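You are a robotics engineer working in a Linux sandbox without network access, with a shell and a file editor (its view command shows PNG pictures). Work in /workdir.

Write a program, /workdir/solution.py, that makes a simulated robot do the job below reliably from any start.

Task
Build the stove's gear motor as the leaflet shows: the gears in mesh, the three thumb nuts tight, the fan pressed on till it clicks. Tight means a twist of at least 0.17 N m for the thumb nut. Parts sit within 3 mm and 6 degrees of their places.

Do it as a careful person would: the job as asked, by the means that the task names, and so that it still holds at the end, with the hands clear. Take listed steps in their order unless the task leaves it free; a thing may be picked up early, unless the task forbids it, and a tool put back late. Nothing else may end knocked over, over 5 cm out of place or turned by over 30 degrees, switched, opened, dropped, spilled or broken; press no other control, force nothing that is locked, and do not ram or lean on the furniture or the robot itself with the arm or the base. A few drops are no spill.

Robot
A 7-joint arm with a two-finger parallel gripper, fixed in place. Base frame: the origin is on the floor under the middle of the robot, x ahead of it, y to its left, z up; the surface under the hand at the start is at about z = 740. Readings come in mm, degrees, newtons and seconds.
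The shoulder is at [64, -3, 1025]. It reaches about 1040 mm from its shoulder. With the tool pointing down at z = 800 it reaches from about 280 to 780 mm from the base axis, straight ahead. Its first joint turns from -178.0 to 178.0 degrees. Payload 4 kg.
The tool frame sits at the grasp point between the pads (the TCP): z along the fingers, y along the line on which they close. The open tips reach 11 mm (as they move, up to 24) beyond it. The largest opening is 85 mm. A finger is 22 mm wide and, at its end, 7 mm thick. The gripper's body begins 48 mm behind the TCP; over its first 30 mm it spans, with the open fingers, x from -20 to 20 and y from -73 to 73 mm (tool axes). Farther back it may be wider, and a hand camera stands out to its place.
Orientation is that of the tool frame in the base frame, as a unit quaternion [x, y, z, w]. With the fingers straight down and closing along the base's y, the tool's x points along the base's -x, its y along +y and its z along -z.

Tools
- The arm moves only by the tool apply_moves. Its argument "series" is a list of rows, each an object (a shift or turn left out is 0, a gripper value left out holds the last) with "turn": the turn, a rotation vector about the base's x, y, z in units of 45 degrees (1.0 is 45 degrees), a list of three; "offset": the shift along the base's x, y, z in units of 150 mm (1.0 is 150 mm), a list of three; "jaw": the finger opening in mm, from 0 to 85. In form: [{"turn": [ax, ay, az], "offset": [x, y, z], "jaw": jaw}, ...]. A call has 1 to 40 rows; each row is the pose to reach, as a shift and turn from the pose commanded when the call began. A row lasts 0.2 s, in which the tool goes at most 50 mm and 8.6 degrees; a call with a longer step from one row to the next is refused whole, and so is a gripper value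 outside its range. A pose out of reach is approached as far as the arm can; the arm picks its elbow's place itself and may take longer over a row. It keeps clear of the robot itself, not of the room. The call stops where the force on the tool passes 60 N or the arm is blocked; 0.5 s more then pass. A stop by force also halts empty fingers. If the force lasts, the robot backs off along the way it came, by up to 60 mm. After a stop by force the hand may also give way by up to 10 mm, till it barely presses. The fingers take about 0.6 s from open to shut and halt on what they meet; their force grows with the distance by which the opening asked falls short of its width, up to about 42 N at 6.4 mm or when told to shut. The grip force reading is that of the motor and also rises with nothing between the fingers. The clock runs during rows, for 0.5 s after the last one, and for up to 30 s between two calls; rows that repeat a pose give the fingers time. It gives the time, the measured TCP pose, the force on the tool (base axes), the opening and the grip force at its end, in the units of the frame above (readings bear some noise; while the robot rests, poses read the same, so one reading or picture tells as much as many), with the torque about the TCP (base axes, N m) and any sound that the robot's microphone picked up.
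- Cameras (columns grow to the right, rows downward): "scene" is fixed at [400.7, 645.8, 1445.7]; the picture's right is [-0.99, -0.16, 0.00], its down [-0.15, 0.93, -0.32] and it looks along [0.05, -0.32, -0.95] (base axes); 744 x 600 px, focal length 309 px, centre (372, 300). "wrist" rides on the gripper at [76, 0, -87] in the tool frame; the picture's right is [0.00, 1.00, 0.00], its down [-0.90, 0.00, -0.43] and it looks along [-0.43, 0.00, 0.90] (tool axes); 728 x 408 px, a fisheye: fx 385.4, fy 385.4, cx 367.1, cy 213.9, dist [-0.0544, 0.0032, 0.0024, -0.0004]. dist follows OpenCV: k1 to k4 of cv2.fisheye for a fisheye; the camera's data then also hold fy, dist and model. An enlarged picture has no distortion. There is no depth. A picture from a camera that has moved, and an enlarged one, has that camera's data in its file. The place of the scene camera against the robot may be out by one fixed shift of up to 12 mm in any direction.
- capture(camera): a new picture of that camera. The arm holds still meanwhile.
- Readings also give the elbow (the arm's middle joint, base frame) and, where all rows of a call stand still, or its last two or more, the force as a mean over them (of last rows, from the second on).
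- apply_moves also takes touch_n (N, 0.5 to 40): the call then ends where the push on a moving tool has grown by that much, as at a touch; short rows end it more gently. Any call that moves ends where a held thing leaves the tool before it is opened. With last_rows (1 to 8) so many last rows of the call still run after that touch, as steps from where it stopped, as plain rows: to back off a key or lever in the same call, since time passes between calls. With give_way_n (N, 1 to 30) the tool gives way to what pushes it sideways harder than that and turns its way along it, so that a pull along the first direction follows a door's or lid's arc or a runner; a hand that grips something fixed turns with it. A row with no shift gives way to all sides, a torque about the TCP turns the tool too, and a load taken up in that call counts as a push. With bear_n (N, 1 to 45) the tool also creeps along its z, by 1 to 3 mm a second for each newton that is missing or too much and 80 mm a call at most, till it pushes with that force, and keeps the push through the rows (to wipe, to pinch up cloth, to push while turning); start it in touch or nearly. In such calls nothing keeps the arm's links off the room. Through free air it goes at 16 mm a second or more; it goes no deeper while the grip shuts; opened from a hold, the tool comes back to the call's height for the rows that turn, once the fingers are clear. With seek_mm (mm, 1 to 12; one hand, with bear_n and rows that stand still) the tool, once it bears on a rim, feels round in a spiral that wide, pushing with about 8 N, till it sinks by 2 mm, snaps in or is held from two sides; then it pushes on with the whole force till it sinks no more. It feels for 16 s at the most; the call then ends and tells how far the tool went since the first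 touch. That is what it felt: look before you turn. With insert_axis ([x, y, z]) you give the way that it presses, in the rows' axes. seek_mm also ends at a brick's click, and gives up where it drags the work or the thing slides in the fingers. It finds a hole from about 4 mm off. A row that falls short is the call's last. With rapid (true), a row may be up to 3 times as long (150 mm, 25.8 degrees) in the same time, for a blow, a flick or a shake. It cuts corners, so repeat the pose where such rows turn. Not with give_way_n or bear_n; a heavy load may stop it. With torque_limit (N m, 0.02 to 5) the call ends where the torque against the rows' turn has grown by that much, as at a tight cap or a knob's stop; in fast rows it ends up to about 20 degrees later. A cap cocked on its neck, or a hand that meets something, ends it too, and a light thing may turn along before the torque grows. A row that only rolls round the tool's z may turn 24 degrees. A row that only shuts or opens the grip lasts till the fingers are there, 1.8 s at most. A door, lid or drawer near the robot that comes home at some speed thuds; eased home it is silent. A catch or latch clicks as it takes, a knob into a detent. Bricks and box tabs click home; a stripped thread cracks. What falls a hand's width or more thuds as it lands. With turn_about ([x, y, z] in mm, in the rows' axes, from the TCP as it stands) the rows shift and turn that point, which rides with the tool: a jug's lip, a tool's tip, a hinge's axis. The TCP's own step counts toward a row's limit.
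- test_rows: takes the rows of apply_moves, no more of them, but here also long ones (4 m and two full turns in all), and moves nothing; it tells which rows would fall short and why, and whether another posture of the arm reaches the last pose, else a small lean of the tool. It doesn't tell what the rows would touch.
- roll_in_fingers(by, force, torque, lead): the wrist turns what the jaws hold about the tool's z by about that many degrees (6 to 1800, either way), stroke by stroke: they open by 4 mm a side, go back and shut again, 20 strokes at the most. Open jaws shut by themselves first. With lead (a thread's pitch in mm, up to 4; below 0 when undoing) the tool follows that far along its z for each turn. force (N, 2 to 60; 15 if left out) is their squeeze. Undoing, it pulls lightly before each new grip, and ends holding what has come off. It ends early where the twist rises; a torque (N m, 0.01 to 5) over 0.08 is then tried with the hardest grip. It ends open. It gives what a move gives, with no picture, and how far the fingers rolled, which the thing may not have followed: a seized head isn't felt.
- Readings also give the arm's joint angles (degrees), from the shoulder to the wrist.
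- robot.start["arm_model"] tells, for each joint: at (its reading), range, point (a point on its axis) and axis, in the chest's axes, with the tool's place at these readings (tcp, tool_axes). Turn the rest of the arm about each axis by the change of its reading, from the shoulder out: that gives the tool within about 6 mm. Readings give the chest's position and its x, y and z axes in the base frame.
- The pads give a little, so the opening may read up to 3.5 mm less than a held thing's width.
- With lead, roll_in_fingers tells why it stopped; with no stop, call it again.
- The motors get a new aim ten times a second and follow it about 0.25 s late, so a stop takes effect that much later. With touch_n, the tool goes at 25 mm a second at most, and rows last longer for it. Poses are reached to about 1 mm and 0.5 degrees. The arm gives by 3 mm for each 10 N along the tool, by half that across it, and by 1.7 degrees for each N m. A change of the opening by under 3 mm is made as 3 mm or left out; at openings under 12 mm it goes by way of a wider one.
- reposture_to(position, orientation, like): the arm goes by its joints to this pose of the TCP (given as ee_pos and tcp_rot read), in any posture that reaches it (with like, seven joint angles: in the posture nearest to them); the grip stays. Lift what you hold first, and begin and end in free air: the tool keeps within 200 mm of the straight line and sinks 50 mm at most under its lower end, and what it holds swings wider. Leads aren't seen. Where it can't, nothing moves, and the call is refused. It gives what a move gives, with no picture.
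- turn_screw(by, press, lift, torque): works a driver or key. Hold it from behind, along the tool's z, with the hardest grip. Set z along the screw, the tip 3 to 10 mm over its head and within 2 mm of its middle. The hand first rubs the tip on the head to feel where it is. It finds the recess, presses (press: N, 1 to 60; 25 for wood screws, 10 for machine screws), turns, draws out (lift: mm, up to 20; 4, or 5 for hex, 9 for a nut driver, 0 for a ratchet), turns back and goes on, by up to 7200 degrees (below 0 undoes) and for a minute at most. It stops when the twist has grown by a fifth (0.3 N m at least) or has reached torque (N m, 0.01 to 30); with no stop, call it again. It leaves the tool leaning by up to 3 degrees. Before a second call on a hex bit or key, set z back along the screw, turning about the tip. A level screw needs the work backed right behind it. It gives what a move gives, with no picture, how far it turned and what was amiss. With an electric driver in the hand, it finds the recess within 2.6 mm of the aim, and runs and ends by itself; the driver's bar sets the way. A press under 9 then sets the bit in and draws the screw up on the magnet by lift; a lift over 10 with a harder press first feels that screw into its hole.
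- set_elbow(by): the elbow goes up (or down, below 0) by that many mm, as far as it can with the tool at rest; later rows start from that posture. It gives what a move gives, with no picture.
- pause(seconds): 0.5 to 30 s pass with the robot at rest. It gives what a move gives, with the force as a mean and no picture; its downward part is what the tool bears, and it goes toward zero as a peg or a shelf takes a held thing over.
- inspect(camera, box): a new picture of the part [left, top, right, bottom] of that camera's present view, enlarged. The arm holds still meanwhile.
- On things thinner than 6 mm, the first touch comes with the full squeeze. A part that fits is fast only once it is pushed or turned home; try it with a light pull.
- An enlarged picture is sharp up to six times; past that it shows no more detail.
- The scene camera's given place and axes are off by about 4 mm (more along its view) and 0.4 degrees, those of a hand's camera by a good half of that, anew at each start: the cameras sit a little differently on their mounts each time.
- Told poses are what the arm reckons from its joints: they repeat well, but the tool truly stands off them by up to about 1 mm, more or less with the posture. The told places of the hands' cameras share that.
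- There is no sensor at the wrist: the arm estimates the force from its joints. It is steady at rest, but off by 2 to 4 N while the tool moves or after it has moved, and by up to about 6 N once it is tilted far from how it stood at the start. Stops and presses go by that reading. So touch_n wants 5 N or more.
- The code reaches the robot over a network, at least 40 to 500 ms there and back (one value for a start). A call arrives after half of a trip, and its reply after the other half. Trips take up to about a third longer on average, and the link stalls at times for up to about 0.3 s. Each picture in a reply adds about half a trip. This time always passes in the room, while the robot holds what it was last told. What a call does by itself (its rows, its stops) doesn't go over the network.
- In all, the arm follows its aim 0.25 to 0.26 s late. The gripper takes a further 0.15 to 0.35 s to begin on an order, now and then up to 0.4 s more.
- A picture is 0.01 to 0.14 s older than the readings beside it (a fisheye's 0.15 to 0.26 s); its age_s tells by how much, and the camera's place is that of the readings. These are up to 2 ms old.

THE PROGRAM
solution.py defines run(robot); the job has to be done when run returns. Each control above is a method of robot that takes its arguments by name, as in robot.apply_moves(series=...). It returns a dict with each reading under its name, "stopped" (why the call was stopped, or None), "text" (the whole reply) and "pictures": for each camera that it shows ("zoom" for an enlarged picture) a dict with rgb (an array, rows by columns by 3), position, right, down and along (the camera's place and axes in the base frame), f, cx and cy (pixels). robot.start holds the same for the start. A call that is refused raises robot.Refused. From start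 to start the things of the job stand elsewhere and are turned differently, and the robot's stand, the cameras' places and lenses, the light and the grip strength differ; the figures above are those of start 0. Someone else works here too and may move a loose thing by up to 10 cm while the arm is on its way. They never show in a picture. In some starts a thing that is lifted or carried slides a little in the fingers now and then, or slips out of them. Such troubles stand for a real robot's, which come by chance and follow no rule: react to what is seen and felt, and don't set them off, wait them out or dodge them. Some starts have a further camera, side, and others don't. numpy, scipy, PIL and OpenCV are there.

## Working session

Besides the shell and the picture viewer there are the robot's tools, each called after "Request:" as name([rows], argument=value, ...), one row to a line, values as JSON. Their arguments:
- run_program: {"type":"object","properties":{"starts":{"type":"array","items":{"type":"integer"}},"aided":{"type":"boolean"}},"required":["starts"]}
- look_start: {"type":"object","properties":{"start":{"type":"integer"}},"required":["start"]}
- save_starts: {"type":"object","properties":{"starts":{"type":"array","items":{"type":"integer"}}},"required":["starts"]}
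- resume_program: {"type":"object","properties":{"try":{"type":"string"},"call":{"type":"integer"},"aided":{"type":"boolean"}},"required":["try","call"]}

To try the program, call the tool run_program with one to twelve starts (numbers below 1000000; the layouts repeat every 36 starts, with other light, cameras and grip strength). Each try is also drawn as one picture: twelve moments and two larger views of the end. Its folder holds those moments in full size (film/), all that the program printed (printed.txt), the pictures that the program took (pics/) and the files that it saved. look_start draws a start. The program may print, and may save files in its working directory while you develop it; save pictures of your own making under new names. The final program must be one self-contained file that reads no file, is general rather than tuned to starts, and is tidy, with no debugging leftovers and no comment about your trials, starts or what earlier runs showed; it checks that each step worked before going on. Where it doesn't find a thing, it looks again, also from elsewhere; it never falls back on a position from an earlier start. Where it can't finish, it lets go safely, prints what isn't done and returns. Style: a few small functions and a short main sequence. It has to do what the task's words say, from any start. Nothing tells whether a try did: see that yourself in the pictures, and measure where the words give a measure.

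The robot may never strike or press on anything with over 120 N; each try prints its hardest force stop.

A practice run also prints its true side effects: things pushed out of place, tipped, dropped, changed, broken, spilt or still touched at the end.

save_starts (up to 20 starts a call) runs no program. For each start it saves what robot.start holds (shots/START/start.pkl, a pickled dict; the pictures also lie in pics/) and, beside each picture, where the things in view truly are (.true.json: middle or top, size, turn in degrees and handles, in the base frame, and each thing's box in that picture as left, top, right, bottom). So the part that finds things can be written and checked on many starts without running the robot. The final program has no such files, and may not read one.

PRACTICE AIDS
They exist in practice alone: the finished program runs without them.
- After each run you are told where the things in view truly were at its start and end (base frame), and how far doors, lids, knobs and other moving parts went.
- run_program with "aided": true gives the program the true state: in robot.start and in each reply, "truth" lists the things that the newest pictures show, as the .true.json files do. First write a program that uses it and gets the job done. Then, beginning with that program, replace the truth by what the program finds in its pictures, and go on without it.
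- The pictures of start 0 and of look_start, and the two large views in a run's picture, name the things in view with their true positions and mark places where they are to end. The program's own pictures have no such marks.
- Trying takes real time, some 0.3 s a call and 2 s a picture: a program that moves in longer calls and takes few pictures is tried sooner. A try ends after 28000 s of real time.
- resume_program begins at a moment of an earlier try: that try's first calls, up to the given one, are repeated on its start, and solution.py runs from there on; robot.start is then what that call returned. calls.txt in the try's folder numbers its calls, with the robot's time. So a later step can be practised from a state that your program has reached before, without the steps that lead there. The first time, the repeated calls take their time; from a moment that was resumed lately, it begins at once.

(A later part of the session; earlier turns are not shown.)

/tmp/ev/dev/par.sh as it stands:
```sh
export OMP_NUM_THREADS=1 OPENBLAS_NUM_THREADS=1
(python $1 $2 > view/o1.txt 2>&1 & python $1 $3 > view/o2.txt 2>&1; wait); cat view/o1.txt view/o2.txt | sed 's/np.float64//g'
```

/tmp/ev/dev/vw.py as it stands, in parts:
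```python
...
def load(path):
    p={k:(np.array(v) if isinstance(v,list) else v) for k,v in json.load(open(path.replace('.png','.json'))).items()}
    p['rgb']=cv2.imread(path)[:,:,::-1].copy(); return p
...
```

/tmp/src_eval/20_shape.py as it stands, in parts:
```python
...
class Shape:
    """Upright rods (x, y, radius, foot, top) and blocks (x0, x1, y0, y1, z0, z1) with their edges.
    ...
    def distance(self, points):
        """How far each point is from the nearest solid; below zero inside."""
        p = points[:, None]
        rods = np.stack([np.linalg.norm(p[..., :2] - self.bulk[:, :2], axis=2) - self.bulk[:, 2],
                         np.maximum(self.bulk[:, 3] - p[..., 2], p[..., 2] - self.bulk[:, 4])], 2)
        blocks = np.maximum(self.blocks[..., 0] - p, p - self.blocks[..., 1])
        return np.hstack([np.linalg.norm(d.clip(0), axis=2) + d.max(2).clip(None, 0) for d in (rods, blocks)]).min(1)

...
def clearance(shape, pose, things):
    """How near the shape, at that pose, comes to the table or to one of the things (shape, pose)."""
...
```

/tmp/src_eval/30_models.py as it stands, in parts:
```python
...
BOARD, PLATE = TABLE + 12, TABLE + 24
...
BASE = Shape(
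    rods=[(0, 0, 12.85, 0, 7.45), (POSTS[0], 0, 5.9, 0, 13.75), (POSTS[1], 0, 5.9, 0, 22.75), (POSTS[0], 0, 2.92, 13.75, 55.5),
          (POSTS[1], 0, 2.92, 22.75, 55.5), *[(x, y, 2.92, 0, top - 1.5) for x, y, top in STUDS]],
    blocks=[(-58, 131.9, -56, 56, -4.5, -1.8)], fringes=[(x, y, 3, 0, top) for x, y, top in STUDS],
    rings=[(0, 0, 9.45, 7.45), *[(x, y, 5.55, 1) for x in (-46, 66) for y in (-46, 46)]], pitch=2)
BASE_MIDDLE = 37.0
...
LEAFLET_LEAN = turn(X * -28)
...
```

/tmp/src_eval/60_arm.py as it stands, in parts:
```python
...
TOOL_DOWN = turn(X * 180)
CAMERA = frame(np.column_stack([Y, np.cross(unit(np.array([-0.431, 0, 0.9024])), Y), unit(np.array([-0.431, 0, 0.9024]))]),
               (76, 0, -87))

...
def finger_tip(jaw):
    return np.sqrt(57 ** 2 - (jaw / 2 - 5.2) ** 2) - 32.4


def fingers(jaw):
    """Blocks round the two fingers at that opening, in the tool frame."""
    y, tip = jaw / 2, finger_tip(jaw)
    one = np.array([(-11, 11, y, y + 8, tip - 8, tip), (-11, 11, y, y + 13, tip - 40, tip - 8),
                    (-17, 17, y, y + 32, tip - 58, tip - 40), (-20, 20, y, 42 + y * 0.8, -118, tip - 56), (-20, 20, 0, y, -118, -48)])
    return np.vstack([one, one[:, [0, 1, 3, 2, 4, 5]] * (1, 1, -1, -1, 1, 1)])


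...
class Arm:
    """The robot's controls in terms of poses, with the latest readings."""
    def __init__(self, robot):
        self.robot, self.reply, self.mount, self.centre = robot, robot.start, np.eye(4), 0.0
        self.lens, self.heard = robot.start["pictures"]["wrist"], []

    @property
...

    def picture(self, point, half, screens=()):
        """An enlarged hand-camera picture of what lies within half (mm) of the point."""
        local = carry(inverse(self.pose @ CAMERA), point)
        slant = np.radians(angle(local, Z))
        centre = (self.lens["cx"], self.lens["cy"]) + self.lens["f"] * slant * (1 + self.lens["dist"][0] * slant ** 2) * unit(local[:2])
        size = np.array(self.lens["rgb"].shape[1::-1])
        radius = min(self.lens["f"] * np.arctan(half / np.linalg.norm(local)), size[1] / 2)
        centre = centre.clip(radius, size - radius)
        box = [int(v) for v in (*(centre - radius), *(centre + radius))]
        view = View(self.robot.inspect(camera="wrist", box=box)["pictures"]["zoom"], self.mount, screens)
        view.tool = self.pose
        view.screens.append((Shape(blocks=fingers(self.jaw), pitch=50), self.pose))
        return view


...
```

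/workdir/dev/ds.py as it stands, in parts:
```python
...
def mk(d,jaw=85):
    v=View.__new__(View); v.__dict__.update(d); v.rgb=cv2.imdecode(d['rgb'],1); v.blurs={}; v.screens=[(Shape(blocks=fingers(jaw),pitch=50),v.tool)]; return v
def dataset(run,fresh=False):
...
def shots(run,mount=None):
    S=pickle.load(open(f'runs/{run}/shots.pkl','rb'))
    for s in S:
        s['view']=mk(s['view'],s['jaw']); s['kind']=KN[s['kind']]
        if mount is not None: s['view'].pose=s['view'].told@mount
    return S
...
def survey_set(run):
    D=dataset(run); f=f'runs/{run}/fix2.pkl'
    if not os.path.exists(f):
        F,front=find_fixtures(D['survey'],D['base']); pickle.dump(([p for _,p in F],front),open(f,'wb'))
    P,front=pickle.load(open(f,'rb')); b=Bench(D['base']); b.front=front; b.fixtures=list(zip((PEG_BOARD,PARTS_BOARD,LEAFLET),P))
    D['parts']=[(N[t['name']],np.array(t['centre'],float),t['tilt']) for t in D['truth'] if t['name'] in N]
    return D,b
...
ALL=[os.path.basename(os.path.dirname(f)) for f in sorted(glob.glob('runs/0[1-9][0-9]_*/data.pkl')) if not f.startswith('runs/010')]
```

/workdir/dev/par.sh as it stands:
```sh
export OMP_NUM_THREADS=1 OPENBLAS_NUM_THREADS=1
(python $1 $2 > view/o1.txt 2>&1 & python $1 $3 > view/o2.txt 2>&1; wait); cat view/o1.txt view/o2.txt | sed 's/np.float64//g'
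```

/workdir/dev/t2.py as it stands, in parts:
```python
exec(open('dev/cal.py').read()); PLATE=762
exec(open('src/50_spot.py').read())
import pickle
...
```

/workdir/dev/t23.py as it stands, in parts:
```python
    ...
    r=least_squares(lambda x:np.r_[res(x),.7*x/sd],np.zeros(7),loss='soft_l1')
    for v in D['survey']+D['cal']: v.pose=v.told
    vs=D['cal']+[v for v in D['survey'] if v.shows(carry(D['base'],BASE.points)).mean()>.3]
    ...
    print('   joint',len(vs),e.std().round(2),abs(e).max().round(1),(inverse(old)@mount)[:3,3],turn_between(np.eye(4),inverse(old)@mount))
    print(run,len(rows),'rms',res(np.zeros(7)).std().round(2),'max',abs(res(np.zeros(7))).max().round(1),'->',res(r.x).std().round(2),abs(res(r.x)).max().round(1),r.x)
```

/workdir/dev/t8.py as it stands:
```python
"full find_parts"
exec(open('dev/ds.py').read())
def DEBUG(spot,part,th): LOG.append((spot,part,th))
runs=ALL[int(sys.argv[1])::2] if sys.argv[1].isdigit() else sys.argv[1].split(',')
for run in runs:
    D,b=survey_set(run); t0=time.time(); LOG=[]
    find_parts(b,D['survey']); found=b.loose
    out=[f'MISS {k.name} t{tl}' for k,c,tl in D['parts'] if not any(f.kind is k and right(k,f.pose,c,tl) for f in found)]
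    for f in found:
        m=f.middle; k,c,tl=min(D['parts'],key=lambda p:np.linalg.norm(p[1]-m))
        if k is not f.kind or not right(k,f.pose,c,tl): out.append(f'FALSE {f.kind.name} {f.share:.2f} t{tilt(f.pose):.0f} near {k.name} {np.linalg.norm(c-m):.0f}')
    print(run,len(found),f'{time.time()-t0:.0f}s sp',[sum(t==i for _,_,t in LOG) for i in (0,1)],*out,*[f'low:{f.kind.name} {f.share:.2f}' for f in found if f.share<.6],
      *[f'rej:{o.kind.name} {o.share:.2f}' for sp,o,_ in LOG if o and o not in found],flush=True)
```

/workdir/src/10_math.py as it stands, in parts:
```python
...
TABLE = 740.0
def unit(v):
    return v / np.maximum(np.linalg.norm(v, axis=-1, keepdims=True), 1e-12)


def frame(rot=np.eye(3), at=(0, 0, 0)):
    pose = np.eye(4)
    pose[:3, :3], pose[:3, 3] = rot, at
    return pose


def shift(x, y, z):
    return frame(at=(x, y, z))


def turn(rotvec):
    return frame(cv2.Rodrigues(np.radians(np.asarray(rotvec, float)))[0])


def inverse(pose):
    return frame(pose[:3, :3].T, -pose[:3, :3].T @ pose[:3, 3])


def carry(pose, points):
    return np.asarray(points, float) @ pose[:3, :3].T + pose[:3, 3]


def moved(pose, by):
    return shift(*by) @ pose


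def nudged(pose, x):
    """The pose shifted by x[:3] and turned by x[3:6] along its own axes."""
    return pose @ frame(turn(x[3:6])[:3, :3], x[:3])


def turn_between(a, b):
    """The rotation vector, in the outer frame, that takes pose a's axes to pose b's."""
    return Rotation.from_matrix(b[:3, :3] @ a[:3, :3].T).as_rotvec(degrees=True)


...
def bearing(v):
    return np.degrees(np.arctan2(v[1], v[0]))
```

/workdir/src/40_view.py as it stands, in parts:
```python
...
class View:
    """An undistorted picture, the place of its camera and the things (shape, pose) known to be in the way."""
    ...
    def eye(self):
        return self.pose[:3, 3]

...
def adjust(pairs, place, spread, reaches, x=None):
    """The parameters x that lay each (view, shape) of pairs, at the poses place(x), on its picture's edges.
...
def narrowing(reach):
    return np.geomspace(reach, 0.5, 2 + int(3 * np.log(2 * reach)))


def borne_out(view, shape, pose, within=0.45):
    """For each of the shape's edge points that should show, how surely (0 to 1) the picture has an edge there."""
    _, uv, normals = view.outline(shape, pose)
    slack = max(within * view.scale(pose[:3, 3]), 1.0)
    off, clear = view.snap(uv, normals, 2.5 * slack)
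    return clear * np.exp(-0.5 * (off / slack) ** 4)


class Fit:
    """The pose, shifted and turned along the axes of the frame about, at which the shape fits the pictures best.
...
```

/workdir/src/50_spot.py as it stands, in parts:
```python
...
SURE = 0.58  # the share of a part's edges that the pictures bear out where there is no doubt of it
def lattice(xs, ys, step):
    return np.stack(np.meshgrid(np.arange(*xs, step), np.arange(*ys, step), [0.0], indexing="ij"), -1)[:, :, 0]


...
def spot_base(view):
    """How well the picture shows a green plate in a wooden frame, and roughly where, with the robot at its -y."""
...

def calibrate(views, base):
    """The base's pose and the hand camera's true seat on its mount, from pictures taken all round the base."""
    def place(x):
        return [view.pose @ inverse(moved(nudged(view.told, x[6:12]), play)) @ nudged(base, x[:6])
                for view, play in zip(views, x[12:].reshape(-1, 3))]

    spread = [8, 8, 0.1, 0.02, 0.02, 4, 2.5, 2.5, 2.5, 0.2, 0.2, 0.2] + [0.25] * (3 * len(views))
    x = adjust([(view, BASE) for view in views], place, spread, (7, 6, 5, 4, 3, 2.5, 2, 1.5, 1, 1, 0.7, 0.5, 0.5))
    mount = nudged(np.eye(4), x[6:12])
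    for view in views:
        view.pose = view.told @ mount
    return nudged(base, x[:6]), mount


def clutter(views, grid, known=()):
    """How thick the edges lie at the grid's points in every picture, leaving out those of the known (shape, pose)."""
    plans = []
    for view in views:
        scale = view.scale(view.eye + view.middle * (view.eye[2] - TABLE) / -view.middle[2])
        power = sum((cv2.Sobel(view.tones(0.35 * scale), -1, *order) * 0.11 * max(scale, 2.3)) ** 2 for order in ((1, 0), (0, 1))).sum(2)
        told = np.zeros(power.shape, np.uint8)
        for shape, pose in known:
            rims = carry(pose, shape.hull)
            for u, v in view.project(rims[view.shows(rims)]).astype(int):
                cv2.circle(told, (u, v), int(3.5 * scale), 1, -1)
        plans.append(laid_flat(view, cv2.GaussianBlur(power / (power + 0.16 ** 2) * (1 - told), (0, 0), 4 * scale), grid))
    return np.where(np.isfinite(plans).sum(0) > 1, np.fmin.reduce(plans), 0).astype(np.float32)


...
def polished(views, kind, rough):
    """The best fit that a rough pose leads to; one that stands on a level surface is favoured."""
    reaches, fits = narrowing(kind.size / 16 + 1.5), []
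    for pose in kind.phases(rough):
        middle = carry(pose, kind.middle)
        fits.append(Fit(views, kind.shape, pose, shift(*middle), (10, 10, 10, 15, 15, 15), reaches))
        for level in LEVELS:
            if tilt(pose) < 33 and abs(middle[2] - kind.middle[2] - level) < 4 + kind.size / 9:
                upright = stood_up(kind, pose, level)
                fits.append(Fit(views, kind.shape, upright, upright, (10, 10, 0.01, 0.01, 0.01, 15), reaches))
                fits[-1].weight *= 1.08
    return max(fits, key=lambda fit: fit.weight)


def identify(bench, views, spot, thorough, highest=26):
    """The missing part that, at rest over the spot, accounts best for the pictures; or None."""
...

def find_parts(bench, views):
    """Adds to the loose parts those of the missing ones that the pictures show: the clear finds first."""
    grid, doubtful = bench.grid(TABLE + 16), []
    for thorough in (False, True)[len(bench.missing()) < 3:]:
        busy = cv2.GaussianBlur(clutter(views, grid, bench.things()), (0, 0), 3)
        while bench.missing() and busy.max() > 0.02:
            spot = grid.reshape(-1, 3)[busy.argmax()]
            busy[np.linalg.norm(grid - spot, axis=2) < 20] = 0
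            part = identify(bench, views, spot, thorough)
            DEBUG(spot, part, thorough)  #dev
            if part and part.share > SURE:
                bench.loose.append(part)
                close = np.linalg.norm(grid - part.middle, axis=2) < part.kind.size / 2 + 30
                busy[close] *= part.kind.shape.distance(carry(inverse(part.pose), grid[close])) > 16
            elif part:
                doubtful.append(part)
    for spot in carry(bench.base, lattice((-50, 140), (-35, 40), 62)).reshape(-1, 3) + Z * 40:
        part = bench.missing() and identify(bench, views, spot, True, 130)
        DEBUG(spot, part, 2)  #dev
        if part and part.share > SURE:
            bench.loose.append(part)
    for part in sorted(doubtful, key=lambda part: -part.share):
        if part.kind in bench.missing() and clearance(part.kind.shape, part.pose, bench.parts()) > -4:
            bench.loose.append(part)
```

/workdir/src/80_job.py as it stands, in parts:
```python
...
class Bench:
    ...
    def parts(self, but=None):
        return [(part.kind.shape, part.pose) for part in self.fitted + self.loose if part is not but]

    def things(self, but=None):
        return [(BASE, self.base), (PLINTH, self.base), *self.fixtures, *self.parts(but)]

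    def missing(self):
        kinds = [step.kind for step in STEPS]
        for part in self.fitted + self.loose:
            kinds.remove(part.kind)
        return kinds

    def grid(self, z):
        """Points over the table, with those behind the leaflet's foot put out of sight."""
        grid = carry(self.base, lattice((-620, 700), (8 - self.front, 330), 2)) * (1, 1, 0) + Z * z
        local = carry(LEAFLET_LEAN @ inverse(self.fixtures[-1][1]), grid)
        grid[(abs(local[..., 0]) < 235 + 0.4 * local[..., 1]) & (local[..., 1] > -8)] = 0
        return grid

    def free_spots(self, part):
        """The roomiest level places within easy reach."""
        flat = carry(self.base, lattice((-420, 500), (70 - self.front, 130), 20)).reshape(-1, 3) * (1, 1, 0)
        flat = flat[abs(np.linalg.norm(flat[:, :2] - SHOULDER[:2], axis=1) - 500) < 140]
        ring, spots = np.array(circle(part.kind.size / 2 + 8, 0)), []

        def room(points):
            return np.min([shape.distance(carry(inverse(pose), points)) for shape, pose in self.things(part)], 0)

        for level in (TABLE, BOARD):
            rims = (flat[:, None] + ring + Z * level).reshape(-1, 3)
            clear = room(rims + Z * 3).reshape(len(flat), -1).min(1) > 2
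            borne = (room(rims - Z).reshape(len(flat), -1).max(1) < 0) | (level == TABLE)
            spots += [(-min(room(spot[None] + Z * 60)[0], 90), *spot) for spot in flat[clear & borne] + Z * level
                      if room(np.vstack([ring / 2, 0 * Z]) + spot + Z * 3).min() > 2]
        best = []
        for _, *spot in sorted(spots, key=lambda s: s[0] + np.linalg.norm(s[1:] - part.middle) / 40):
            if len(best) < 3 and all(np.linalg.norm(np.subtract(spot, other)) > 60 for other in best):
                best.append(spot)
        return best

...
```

```bash
cd /workdir; cat > dev/t24.py <<'E'
exec(open('dev/ds.py').read())
for run in ['017_start65','017_start40','016_start18','017_start43','017_start61','011_start27']:
    D=dataset(run); V=D['cal']+D['survey']+([s['view'] for s in shots(run)] if run[:3]!='011' else [])
    rel=[inverse(v.tool)@v.told for v in V]
    A=np.vstack([np.hstack([np.eye(3),v.tool[:3,:3].T]) for v in V]); y=np.concatenate([r[:3,3] for r in rel])
    x=np.linalg.lstsq(A,y,rcond=None)[0]; print(run,'pos',x,'res',(A@x-y).std().round(3),abs(A@x-y).max().round(2))
    y=np.concatenate([turn_between(CAMERA,r) for r in rel])
    x=np.linalg.lstsq(A,y,rcond=None)[0]; print(run,'rot',x,'res',(A@x-y).std().round(3),abs(A@x-y).max().round(2), 'plain',y.reshape(-1,3).std(0))
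E
python dev/t24.py
```

```text
017_start65 pos [ 75.61  -0.02 -87.    -0.98  -0.55  -0.87] res 0.179 0.52
017_start65 rot [ 0.02  0.06  0.02 -0.06 -0.02 -0.  ] res 0.042 0.11 plain [0.05 0.03 0.05]
017_start40 pos [ 75.69  -0.02 -86.97  -1.06   0.05  -0.75] res 0.173 0.47
017_start40 rot [ 0.03  0.05 -0.04  0.03  0.03 -0.05] res 0.044 0.11 plain [0.04 0.05 0.05]
016_start18 pos [ 75.69  -0.02 -87.15  -0.91   0.07  -0.83] res 0.172 0.59
016_start18 rot [ 0.01  0.05  0.03  0.04 -0.07  0.05] res 0.044 0.12 plain [0.06 0.06 0.04]
017_start43 pos [ 75.73  -0.05 -87.04   0.58  -0.56  -0.62] res 0.185 0.45
017_start43 rot [-0.01  0.04 -0.07  0.   -0.05 -0.13] res 0.043 0.11 plain [0.05 0.06 0.05]
017_start61 pos [ 75.72  -0.02 -87.11   0.95   0.27  -0.84] res 0.171 0.6
017_start61 rot [ 0.01  0.04  0.02  0.01 -0.    0.07] res 0.047 0.12 plain [0.05 0.05 0.05]
011_start27 pos [ 75.57  -0.04 -87.19  -0.41   0.97  -0.84] res 0.231 0.52
011_start27 rot [ 0.01  0.05  0.02  0.09 -0.02  0.1 ] res 0.047 0.11 plain [0.06 0.07 0.05]
```

```bash
cd /workdir; cat > dev/t25.py <<'E'
exec(open('dev/ds.py').read())
R=[]
for s in range(40):
    st=pickle.load(open(f'shots/{s}/start.pkl','rb')); tool=frame(Rotation.from_quat(st['tcp_rot']).as_matrix(),st['ee_pos']); p=st['pictures']['wrist']
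    cam=frame(np.column_stack([p[n] for n in('right','down','along')]),p['position']); r=inverse(tool)@cam
    R.append([*r[:3,3],*turn_between(CAMERA,r),p['f'],p['cx'],p['cy'],*p['rgb'].shape[:2]])
R=np.array(R); print(R.mean(0),R.std(0),R.min(0),R.max(0),sep='\n')
for run in ['016_start18','017_start43','017_start61','017_start38','017_start62']:
    D=dataset(run); S=shots(run); V=D['cal']+D['survey']
    w=np.mean([v.told[:3,3]-carry(v.tool,(75.7,0,-87.05)) for v in V],0); out=[]
    for s in S:
        if s['tag']=='sight' and s['kind'].period<180:
            v=s['view']; k=s['kind']; pads=v.tool@shift(0,0,finger_tip(s['jaw'])-6)
            f=Fit([v],k.shape,s['pose'],pads,(1.5,1.5,.2,.3,.7,2)); y=carry(inverse(v.tool)@f.pose,k.middle)[1]; out.append((y,y-w@v.tool[:3,1]))
    out=np.array(out); print(run,w,'y',out.mean(0),out.std(0))
E
python dev/t25.py
```

```text
[ 75.73  -0.07 -86.21   0.01   0.02   0.   385.4  367.1  213.9  408.   728.  ]
[0.7  0.7  0.19 0.06 0.05 0.05 0.   0.   0.   0.   0.  ]
[ 74.4   -1.25 -86.55  -0.12  -0.08  -0.12 385.4  367.1  213.9  408.   728.  ]
[ 76.97   1.2  -85.55   0.15   0.13   0.1  385.4  367.1  213.9  408.   728.  ]
016_start18 [-0.94  0.06 -0.73] y [-0.87 -0.  ] [0.23 0.23]
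017_start43 [ 0.61 -0.5  -0.65] y [0.54 0.4 ] [0.26 0.16]
017_start61 [ 0.93  0.27 -0.76] y [ 0.02 -0.15] [0.43 0.27]
017_start38 [-0.64 -0.88 -0.84] y [0.47 0.17] [0.39 0.24]
017_start62 [ 0.35  0.87 -0.74] y [-0.58  0.13] [0.31 0.19]
```

```bash
cd /workdir
python - <<'E'
s=open('src/60_arm.py').read()
s=s.replace('''        self.robot, self.reply, self.mount, self.centre = robot, robot.start, np.eye(4), 0.0
        self.lens, self.heard = robot.start["pictures"]["wrist"], []
''','''        self.robot, self.reply, self.heard = robot, robot.start, []
        self.lens, self.mount = robot.start["pictures"]["wrist"], np.eye(4)
''')
s=s.replace('''        view = View(self.robot.inspect(camera="wrist", box=box)["pictures"]["zoom"], self.mount, screens)
        view.tool = self.pose
        view.screens.append((Shape(blocks=fingers(self.jaw), pitch=50), self.pose))
        return view
''','''        zoom = self.robot.inspect(camera="wrist", box=box)["pictures"]["zoom"]
        view = View({**zoom, "position": (self.pose @ CAMERA)[:3, 3]}, self.mount, [(Shape(blocks=fingers(self.jaw), pitch=50), self.pose)])
        view.tool = self.pose  #dev
        return view
''').replace('def picture(self, point, half, screens=()):','def picture(self, point, half):')
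s=s.replace('''CAMERA = frame(np.column_stack([Y, np.cross(unit(np.array([-0.431, 0, 0.9024])), Y), unit(np.array([-0.431, 0, 0.9024]))]),
               (76, 0, -87))''','''CAMERA = shift(75.7, 0, -87) @ turn(Y * -25.5) @ turn(Z * 90)''')
open('src/60_arm.py','w').write(s)
s=open('dev/ds.py').read()
s=s.replace("v.blurs={}; v.screens","v.blurs={}; v.told=frame(v.told[:3,:3],(v.tool@CAMERA)[:3,3]); v.screens").replace('cal.pkl','cal3.pkl').replace('fix2.pkl','fix3.pkl')
open('dev/ds.py','w').write(s)
s=open('dev/t23.py').read()
a=s.index("    for v in D['survey']+D['cal']: v.pose=v.told"); b=s.index("    print(run,len(rows)")
open('dev/t23.py','w').write(s[:a]+s[b:])
E
python - <<'E'
exec(open('/workdir/dev/ds.py').read())
print(CAMERA)
E
sh dev/par.sh dev/t23.py 0 1
```

```text
[[  0.    -0.9   -0.43  75.7 ]
 [  1.     0.     0.     0.  ]
 [  0.    -0.43   0.9  -87.  ]
 [  0.     0.     0.     1.  ]]
011_start0 19 rms 0.8 max 2.1 -> 0.63 1.4 [-0.46  0.07 -0.35 -0.04  0.   -0.08  0.19]
011_start13 20 rms 0.86 max 1.8 -> 0.45 0.9 [-1.37  0.82  0.32  0.04  0.07 -0.02 -0.02]
011_start21 20 rms 0.48 max 1.2 -> 0.46 0.9 [ 0.21 -0.22  0.1  -0.05  0.   -0.05  0.08]
011_start27 13 rms 1.16 max 2.7 -> 1.08 3.0 [-0.52 -0.04  1.26  0.11  0.08  0.26  0.24]
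011_start31 18 rms 0.44 max 1.7 -> 0.37 0.9 [-0.65 -0.44  0.46  0.01  0.05 -0.16  0.05]
011_start4 21 rms 0.44 max 0.8 -> 0.35 0.8 [-0.39  0.22 -0.15  0.06  0.08 -0.1   0.08]
012_start24 23 rms 0.81 max 1.9 -> 0.48 1.0 [-0.84  0.42 -0.18  0.02  0.09 -0.29  0.12]
011_start10 27 rms 0.57 max 1.6 -> 0.45 1.0 [ 0.85 -0.04 -0.06 -0.03 -0.08 -0.22  0.  ]
011_start2 17 rms 0.63 max 1.4 -> 0.56 1.0 [-1.24 -1.03 -0.08 -0.15  0.16  0.07  0.15]
011_start22 22 rms 1.08 max 3.6 -> 0.39 0.9 [-0.47  1.35  1.25 -0.07  0.1  -0.02  0.08]
011_start29 22 rms 0.83 max 2.1 -> 0.59 1.6 [-0.97  0.68  0.68  0.05  0.16 -0.23 -0.04]
011_start35 21 rms 0.49 max 1.4 -> 0.37 1.0 [-0.12  0.21  0.23  0.01 -0.03 -0.05  0.05]
011_start7 21 rms 0.28 max 0.9 -> 0.27 0.6 [ 0.38  0.51 -0.15  0.05 -0.03  0.02  0.09]
012_start5 16 rms 0.46 max 1.4 -> 0.44 1.0 [ 0.2   0.13  0.08 -0.01 -0.    0.05  0.1 ]
```

```bash
cd /workdir; cat > dev/t26.py <<'E'
exec(open('dev/ds.py').read())
for run in ALL[int(sys.argv[1])::2]:
    D=dataset(run); f=Fit(D['cal'],BASE,D['base'],D['base'],[.01]*6,(1,.7,.5))
    st=pickle.load(open(f"shots/{int(run.split('start')[1])%36}/start.pkl",'rb')); sc,p=spot_base(View(st['pictures']['scene']))
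    v=copy.copy(D['cal'][0]); v.pose=v.told; s2,p2=spot_base(v)
    print(run,np.array(f.shares),np.array([borne_out(v,BASE,D['base']).mean() for v in D['cal']]),'scene',round(sc,2),'wrist',round(s2,2),(inverse(D['base'])@p2)[:2,3].round(),D['mount'][:3,3].round(1))
E
sh dev/par.sh dev/t26.py 0 1
```

```text
011_start0 [0.88 0.87 0.86 0.88] [0.89 0.84 0.85 0.82] scene 0.83 wrist 0.76 [ 3. -7.] [ 0.5 -2.8  0.2]
011_start13 [0.88 0.86 0.85 0.9 ] [0.84 0.84 0.8  0.84] scene 0.54 wrist 0.78 [ 3. -4.] [ 1.1 -1.   3. ]
011_start21 [0.84 0.84 0.85 0.9 ] [0.76 0.83 0.77 0.88] scene 0.75 wrist 0.79 [-1. -4.] [-0.   0.2 -1. ]
011_start27 [0.86 0.86 0.63 0.88] [0.65 0.31 0.37 0.38] scene 0.72 wrist 0.79 [2. 3.] [-0.1 -0.3  0.2]
011_start31 [0.83 0.86 0.85 0.88] [0.78 0.8  0.85 0.89] scene 0.72 wrist 0.81 [-4.  1.] [2.6 0.6 0.8]
011_start4 [0.85 0.81 0.81 0.9 ] [0.75 0.69 0.78 0.89] scene 0.78 wrist 0.78 [-2.  3.] [ 0.7  0.6 -1.6]
012_start24 [0.87 0.92 0.9  0.91] [0.88 0.85 0.87 0.9 ] scene 0.77 wrist 0.78 [0. 2.] [-0.1 -2.  -1. ]
012_start8 [0.85 0.85 0.87 0.9 ] [0.82 0.84 0.82 0.88] scene 0.74 wrist 0.79 [ 3. -3.] [-1.8  0.3  0. ]
013_start3 [0.91 0.87 0.88 0.88] [0.91 0.88 0.88 0.89] scene 0.76 wrist 0.77 [ 4. -1.] [-0.5  0.9  0.5]
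016_start18 [0.83 0.37 0.84 0.21] [0.53 0.4  0.73 0.22] scene 0.79 wrist 0.77 [-5.  3.] [ 1.2 -0.9  2.3]
017_start40 [0.9  0.9  0.86 0.9 ] [0.89 0.56 0.73 0.65] scene 0.78 wrist 0.76 [3. 1.] [-3.3  2.4 -0.9]
017_start45 [0.84 0.84 0.86 0.89] [0.81 0.84 0.81 0.88] scene 0.78 wrist 0.78 [-2.  1.] [ 1.1  1.2 -1.6]
017_start61 [0.9  0.89 0.9  0.92] [0.87 0.73 0.84 0.9 ] scene 0.74 wrist 0.78 [-1.  1.] [ 1.8 -0.6  0.1]
017_start65 [0.83 0.87 0.86 0.92] [0.65 0.81 0.85 0.92] scene 0.69 wrist 0.83 [2. 1.] [-0.3  0.6 -2.7]
011_start10 [0.86 0.84 0.85 0.89] [0.69 0.54 0.73 0.87] scene 0.69 wrist 0.74 [ 2. -3.] [ 0.8 -0.2  3.2]
011_start2 [0.87 0.85 0.77 0.89] [0.41 0.76 0.58 0.68] scene 0.79 wrist 0.81 [ 3. -0.] [-2.1  2.  -0.4]
011_start22 [0.79 0.81 0.44 0.31] [0.44 0.7  0.43 0.3 ] scene 0.64 wrist 0.71 [-2.  4.] [-0.7 -0.   2.2]
011_start29 [0.82 0.86 0.82 0.86] [0.78 0.69 0.69 0.83] scene 0.69 wrist 0.76 [ 2. -1.] [ 0.9 -1.8  2.7]
011_start35 [0.82 0.84 0.85 0.88] [0.66 0.54 0.83 0.86] scene 0.69 wrist 0.75 [4. 2.] [-0.3 -1.6 -3.2]
011_start7 [0.89 0.87 0.87 0.92] [0.87 0.78 0.71 0.89] scene 0.8 wrist 0.76 [-1. -3.] [ 0.2 -2.4  4.3]
012_start5 [0.82 0.81 0.84 0.86] [0.81 0.8  0.84 0.85] scene 0.81 wrist 0.74 [2. 3.] [-2.9 -2.1  5.6]
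013_start12 [0.88 0.89 0.89 0.89] [0.83 0.87 0.89 0.9 ] scene 0.71 wrist 0.78 [2. 3.] [0.1 1.3 0.9]
013_start8 [0.84 0.85 0.87 0.9 ] [0.83 0.81 0.8  0.87] scene 0.74 wrist 0.79 [3. 2.] [-1.8  0.3  0.1]
017_start38 [0.86 0.88 0.85 0.9 ] [0.81 0.82 0.82 0.89] scene 0.79 wrist 0.79 [1. 1.] [ 0.4 -0.3  0.2]
017_start43 [0.9  0.89 0.87 0.91] [0.88 0.89 0.85 0.9 ] scene 0.8 wrist 0.75 [3. 0.] [-1.4 -1.1  0.8]
017_start46 [0.87 0.9  0.89 0.92] [0.86 0.82 0.88 0.82] scene 0.69 wrist 0.83 [2. 3.] [-0.7  1.4 -4.3]
017_start62 [0.82 0.78 0.82 0.87] [0.82 0.62 0.51 0.69] scene 0.75 wrist 0.68 [ 1. -7.] [ 0.5 -1.7 -1.6]
```

```bash
cd /workdir; python - <<'E'
s=open('src/50_spot.py').read()
a=s.index('def calibrate('); b=s.index('def clutter(')
s=s[:a]+'''def base_as_seen(view, rough, yaws=(0,)):
    """The base's pose in one picture, from a pose up to 12 mm off."""
    middle = rough @ shift(BASE_MIDDLE, 0, 0)
    starts = [middle @ shift(*off) @ turn(Z * yaw) @ inverse(middle) @ rough
              for off in lattice((-10, 11), (-10, 11), 5).reshape(-1, 3) for yaw in yaws]
    fits = (Fit([view], BASE, start, middle, (5, 5, 4, 0.02, 0.02, 2), narrowing(3.5)) for start in starts)
    return max(fits, key=lambda fit: fit.share).pose


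def calibrate(views, rough):
    """The base's pose and the hand camera's true seat on its mount, from pictures taken all round the base."""
    def place(x):
        return [view.pose @ inverse(moved(nudged(view.told, x[6:12]), play)) @ nudged(base, x[:6])
                for view, play in zip(views, x[12:].reshape(-1, 3))]

    first = base_as_seen(views[0], rough, (-2, 2))
    base = shift(*first[:2, 3], PLATE) @ turn(Z * bearing(first[:3, 0]))
    plays = [(base - base_as_seen(view, base))[:3, 3] for view in views]
    spread = [8, 8, 0.1, 0.02, 0.02, 4, 2.5, 2.5, 2.5, 0.2, 0.2, 0.2] + [0.3] * (3 * len(views))
    x = adjust([(view, BASE) for view in views], place, spread, (1.5, 1.5, 1, 1, 0.7, 0.5, 0.5), np.r_[np.zeros(12), np.ravel(plays)])
    mount = nudged(np.eye(4), x[6:12])
    for view in views:
        view.pose = view.told @ mount
    return nudged(base, x[:6]), mount


'''+s[b:]
s=s.replace('narrowing(kind.size / 16 + 1.5)','narrowing(kind.size / 16 + 2.2)')
open('src/50_spot.py','w').write(s)
s=open('dev/t26.py').read()
s=s.replace("D=dataset(run);","t0=time.time(); D=dataset(run,True); dt=time.time()-t0;")
s=s[:s.index("    st=pickle")]+"    print(run,f'{dt:.0f}s',np.array(f.shares),np.array([borne_out(v,BASE,D['base']).mean() for v in D['cal']]),D['mount'][:3,3].round(1))\n"
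open('dev/t26.py','w').write(s)
E
rm runs/*/fix3.pkl; sh dev/par.sh dev/t26.py 0 1;  sh dev/par.sh dev/t23.py 0 1
```

```text
011_start0 9s [0.88 0.87 0.86 0.88] [0.89 0.84 0.85 0.82] [ 0.5 -2.8  0.2]
011_start13 9s [0.89 0.87 0.85 0.9 ] [0.84 0.83 0.8  0.83] [ 1.  -1.   2.9]
011_start21 8s [0.84 0.84 0.85 0.9 ] [0.75 0.83 0.78 0.88] [-0.   0.2 -1. ]
011_start27 9s [0.86 0.86 0.63 0.88] [0.65 0.31 0.37 0.37] [ 0.  -0.4  0.3]
011_start31 8s [0.83 0.86 0.85 0.88] [0.78 0.79 0.85 0.89] [2.6 0.6 0.8]
011_start4 8s [0.85 0.81 0.81 0.9 ] [0.75 0.68 0.78 0.89] [ 0.7  0.6 -1.6]
012_start24 8s [0.87 0.92 0.9  0.91] [0.88 0.85 0.87 0.9 ] [-0.1 -2.  -1. ]
012_start8 8s [0.85 0.85 0.87 0.9 ] [0.81 0.83 0.82 0.88] [-1.9  0.3  0. ]
013_start3 8s [0.91 0.88 0.88 0.88] [0.91 0.88 0.88 0.89] [-0.5  0.9  0.5]
016_start18 8s [0.87 0.85 0.86 0.85] [0.85 0.84 0.81 0.87] [ 2.3 -0.7  2.4]
017_start40 8s [0.9  0.9  0.86 0.9 ] [0.89 0.56 0.73 0.63] [-3.2  2.4 -0.9]
017_start45 8s [0.84 0.84 0.86 0.89] [0.82 0.84 0.8  0.88] [ 1.2  1.2 -1.6]
017_start61 8s [0.9  0.89 0.9  0.92] [0.87 0.72 0.83 0.9 ] [ 1.8 -0.6  0.1]
017_start65 8s [0.83 0.87 0.86 0.92] [0.65 0.81 0.85 0.92] [-0.3  0.6 -2.7]
011_start10 9s [0.86 0.84 0.85 0.89] [0.7  0.53 0.73 0.88] [ 0.8 -0.2  3.2]
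011_start2 9s [0.88 0.84 0.76 0.89] [0.42 0.76 0.58 0.66] [-2.1  2.  -0.3]
011_start22 8s [0.79 0.8  0.81 0.87] [0.79 0.74 0.81 0.87] [-0.8  1.3  3.1]
011_start29 8s [0.82 0.85 0.82 0.86] [0.78 0.68 0.69 0.84] [ 0.8 -1.9  2.7]
011_start35 8s [0.82 0.83 0.85 0.88] [0.67 0.54 0.83 0.87] [-0.4 -1.6 -3.2]
011_start7 8s [0.89 0.87 0.87 0.92] [0.87 0.78 0.71 0.89] [ 0.2 -2.4  4.3]
012_start5 8s [0.82 0.81 0.84 0.85] [0.81 0.8  0.84 0.85] [-2.9 -2.1  5.6]
013_start12 8s [0.88 0.89 0.89 0.89] [0.83 0.88 0.89 0.9 ] [0.1 1.3 0.9]
013_start8 8s [0.84 0.85 0.87 0.9 ] [0.83 0.81 0.8  0.87] [-1.9  0.3  0.1]
017_start38 8s [0.86 0.88 0.85 0.9 ] [0.81 0.82 0.82 0.89] [ 0.4 -0.3  0.2]
017_start43 8s [0.9  0.89 0.87 0.91] [0.88 0.89 0.84 0.9 ] [-1.4 -1.1  0.8]
017_start46 8s [0.87 0.9  0.89 0.92] [0.86 0.82 0.88 0.81] [-0.7  1.3 -4.3]
017_start62 8s [0.82 0.78 0.82 0.87] [0.82 0.63 0.51 0.67] [ 0.4 -1.7 -1.6]
011_start0 19 rms 0.8 max 2.1 -> 0.63 1.4 [-0.45  0.08 -0.35 -0.04  0.   -0.08  0.19]
011_start13 20 rms 0.86 max 1.8 -> 0.45 0.9 [-1.35  0.81  0.33  0.04  0.06 -0.02 -0.02]
011_start21 20 rms 0.48 max 1.2 -> 0.46 0.9 [ 0.22 -0.23  0.1  -0.06  0.   -0.05  0.08]
011_start27 13 rms 1.16 max 2.7 -> 1.08 3.0 [-0.53 -0.01  1.21  0.11  0.09  0.25  0.23]
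011_start31 18 rms 0.44 max 1.7 -> 0.37 0.9 [-0.64 -0.43  0.46  0.01  0.05 -0.16  0.05]
011_start4 21 rms 0.44 max 0.8 -> 0.35 0.8 [-0.36  0.2  -0.14  0.06  0.08 -0.1   0.08]
012_start24 23 rms 0.81 max 1.9 -> 0.48 1.0 [-0.84  0.4  -0.22  0.02  0.08 -0.29  0.12]
011_start10 27 rms 0.56 max 1.6 -> 0.45 1.0 [ 0.87 -0.04 -0.06 -0.03 -0.08 -0.21  0.  ]
011_start2 18 rms 0.62 max 1.4 -> 0.55 1.1 [-1.13 -1.05 -0.12 -0.16  0.15  0.06  0.14]
011_start22 22 rms 0.48 max 1.4 -> 0.38 1.0 [-0.15  0.25  0.9   0.01  0.02 -0.    0.  ]
011_start29 22 rms 0.83 max 2.1 -> 0.59 1.6 [-0.94  0.69  0.67  0.05  0.15 -0.22 -0.04]
011_start35 21 rms 0.49 max 1.4 -> 0.37 1.0 [-0.12  0.19  0.23  0.01 -0.04 -0.04  0.05]
011_start7 21 rms 0.28 max 0.9 -> 0.27 0.7 [ 0.38  0.51 -0.14  0.05 -0.03  0.02  0.09]
012_start5 16 rms 0.45 max 1.4 -> 0.44 1.0 [ 0.19  0.15  0.09 -0.   -0.    0.06  0.1 ]
```

```bash
cd /workdir; python - <<'E'
s=open('src/50_spot.py').read()
a=s.index('def find_parts(')
s=s[:a]+'''def find_parts(bench, views):
    """Adds to the loose parts those of the missing ones that the pictures show: the clear finds first."""
    grid, doubtful = bench.grid(), []
    for thorough in (False, True)[len(bench.missing()) < 3:]:
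        busy = cv2.GaussianBlur(clutter(views, grid, bench.things()), (0, 0), 3) * bench.before_leaflet(grid)
        for _ in range(45):
            if not bench.missing() or busy.max() < 0.035:
                break
            spot = grid.reshape(-1, 3)[busy.argmax()]
            busy[np.linalg.norm(grid - spot, axis=2) < 20] = 0
            part = identify(bench, views, spot, thorough)
            DEBUG(spot, part, thorough)  #dev
            if part:
                (bench.loose if part.share > SURE else doubtful).append(part)
            if part and part.share > SURE:
                close = np.linalg.norm(grid - part.middle, axis=2) < part.kind.size / 2 + 30
                busy[close] *= part.kind.shape.distance(carry(inverse(part.pose), grid[close])) > 16
    for part in sorted(doubtful, key=lambda part: -part.share):
        if part.kind in bench.missing() and clearance(part.kind.shape, part.pose, bench.parts()) > -4:
            bench.loose.append(part)
    for spot in carry(bench.base, lattice((-50, 140), (-35, 40), 62)).reshape(-1, 3) + Z * 40:
        part = bench.missing() and identify(bench, views, spot, True, 130)
        DEBUG(spot, part, 2)  #dev
        if part and part.share > SURE:
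            bench.loose.append(part)
'''
open('src/50_spot.py','w').write(s)
s=open('src/80_job.py').read()
a=s.index('    def grid(self'); b=s.index('    def free_spots')
s=s[:a]+'''    def grid(self):
        """Points all over the table, about as high as the parts' middles."""
        return carry(self.base, lattice((-620, 700), (8 - self.front, 330), 2)) * (1, 1, 0) + Z * (TABLE + 16)

    def before_leaflet(self, points):
        local = carry(LEAFLET_LEAN @ inverse(self.fixtures[-1][1]), points)
        return (abs(local[..., 0]) > 235 + 0.4 * local[..., 1]) | (local[..., 1] < -8)

'''+s[b:]
open('src/80_job.py','w').write(s)
E
cat > dev/bg.sh <<'E'
# run an eval on a frozen copy, in the background
rm -rf /tmp/ev; mkdir -p /tmp/ev/view; cp -r dev src /tmp/ev/; ln -sfn /workdir/runs /tmp/ev/runs; ln -sfn /workdir/shots /tmp/ev/shots; cd /tmp/ev; nohup sh dev/par.sh "$@" > /tmp/ev/out.txt 2>&1 &
E
sh dev/bg.sh dev/t8.py 0 1; cat runs/016_start18/log.txt | cut -c1-200 | sed -n 1,40p
```

```text
base (293.7 498.2 764.0) -45.07 mount (2.3 -0.24 1.9)
== step 0 bush t 115.30
pick bush grip (0.00 0.00 11.0) 0.00 share (0.80 0.79 0.67 0.78) moved 0.12 tilt 0.00 z 752.00
 sight share 0.70 slid (-0.10 -1.0 -0.00) (0.00 -0.10 0.00) host (-0.31 -0.35 0.00)
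  above off (0.45 -0.11 10.7) F -0.50 jaw 24.00 
  lowered off (0.45 0.19 6.7) F -0.10 jaw 24.00 
  held press 
  touch 6.52
  pressed 20 (-0.29 -0.11 6.4) 
  pressed 32 (-0.29 -0.21 6.3) 
  pressed 44 (0.51 1.3 -0.08) 
 seated share 0.64 off (0.00 -0.00 -0.28) tilt 0.01
== step 1 output gear t 167.80
pick output gear grip (0.00 0.00 45.0) 0.00 share (0.82 0.79 0.79) moved 0.21 tilt 0.00 z 740.00
 sight share 0.46 slid (0.75 -0.20 0.01) (-0.03 0.10 -0.22) host (-0.21 0.10 -0.00)
  above off (0.17 -0.35 15.6) F -1.60 jaw 11.60 
  lowered off (0.92 -0.04 1.8) F 6.00 jaw 11.60 
  sought off (0.61 -0.10 1.6) F 6.30 jaw 11.60 the tool went since the first touch: [0.0, -0.6, -0.1]
  sought off (0.92 -0.04 1.6) F 8.40 jaw 11.60 the tool went since the first touch: [0.1, 0.3, 0.0]
  sought off (0.57 -0.24 1.6) F 6.20 jaw 11.60 the tool went since the first touch: [-0.1, -0.4, 0.0]
  sought off (2.7 1.6 1.6) F 5.30 jaw 11.60 the tool went since the first touch: [-0.5, 3.2, 0.1]
  sought off (3.5 -0.73 1.4) F 6.50 jaw 11.60 the tool went since the first touch: [2.5, -0.7, -0.2]
 seated share 0.77 off (0.03 0.04 -0.17) tilt 0.07
== step 2 brass gear t 285.90
pick brass gear grip (0.00 0.00 27.0) -7.50 share (0.79 0.78 0.83 0.80) moved 0.14 tilt 0.00 z 740.00
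 sight share 0.69 slid (0.27 0.35 0.02) (-0.02 0.12 0.05) host (0.06 -0.17 -0.00)
  above off (-0.44 -0.61 44.9) F -0.70 jaw 13.50 
  lowered off (-0.04 -0.11 0.45) F 5.70 jaw 13.50 
 seated share 0.75 off (0.11 -0.03 -0.28) tilt 0.01
== step 3 nylon gear t 325.70
pick nylon gear grip (0.00 0.00 21.5) 0.00 share (0.75 0.72 0.76 0.68) moved 0.22 tilt 0.00 z 740.00
 sight share 0.58 slid (-0.91 0.58 -0.02) (0.02 0.02 0.05) host (-0.00 -0.37 0.00)
  above off (-0.21 0.17 36.9) F -0.80 jaw 14.00 
  lowered off (0.01 0.18 6.3) F 0.50 jaw 14.00 
  twisted off (0.20 0.06 -0.25) F 4.50 jaw 14.00 
 seated share 0.52 off (-0.13 0.27 -0.35) tilt 0.14
== step 4 sleeve t 371.80
pick sleeve grip (0.00 0.00 42.0) 0.00 share (0.85 0.80 0.84 0.80) moved 0.23 tilt 0.00 z 740.00
 sight share 0.59 slid (-0.19 0.03 -0.01) (0.01 0.04 -0.00) host (-0.30 -0.47 -0.00)
  above off (0.15 0.07 69.6) F 0.90 jaw 15.90 
```

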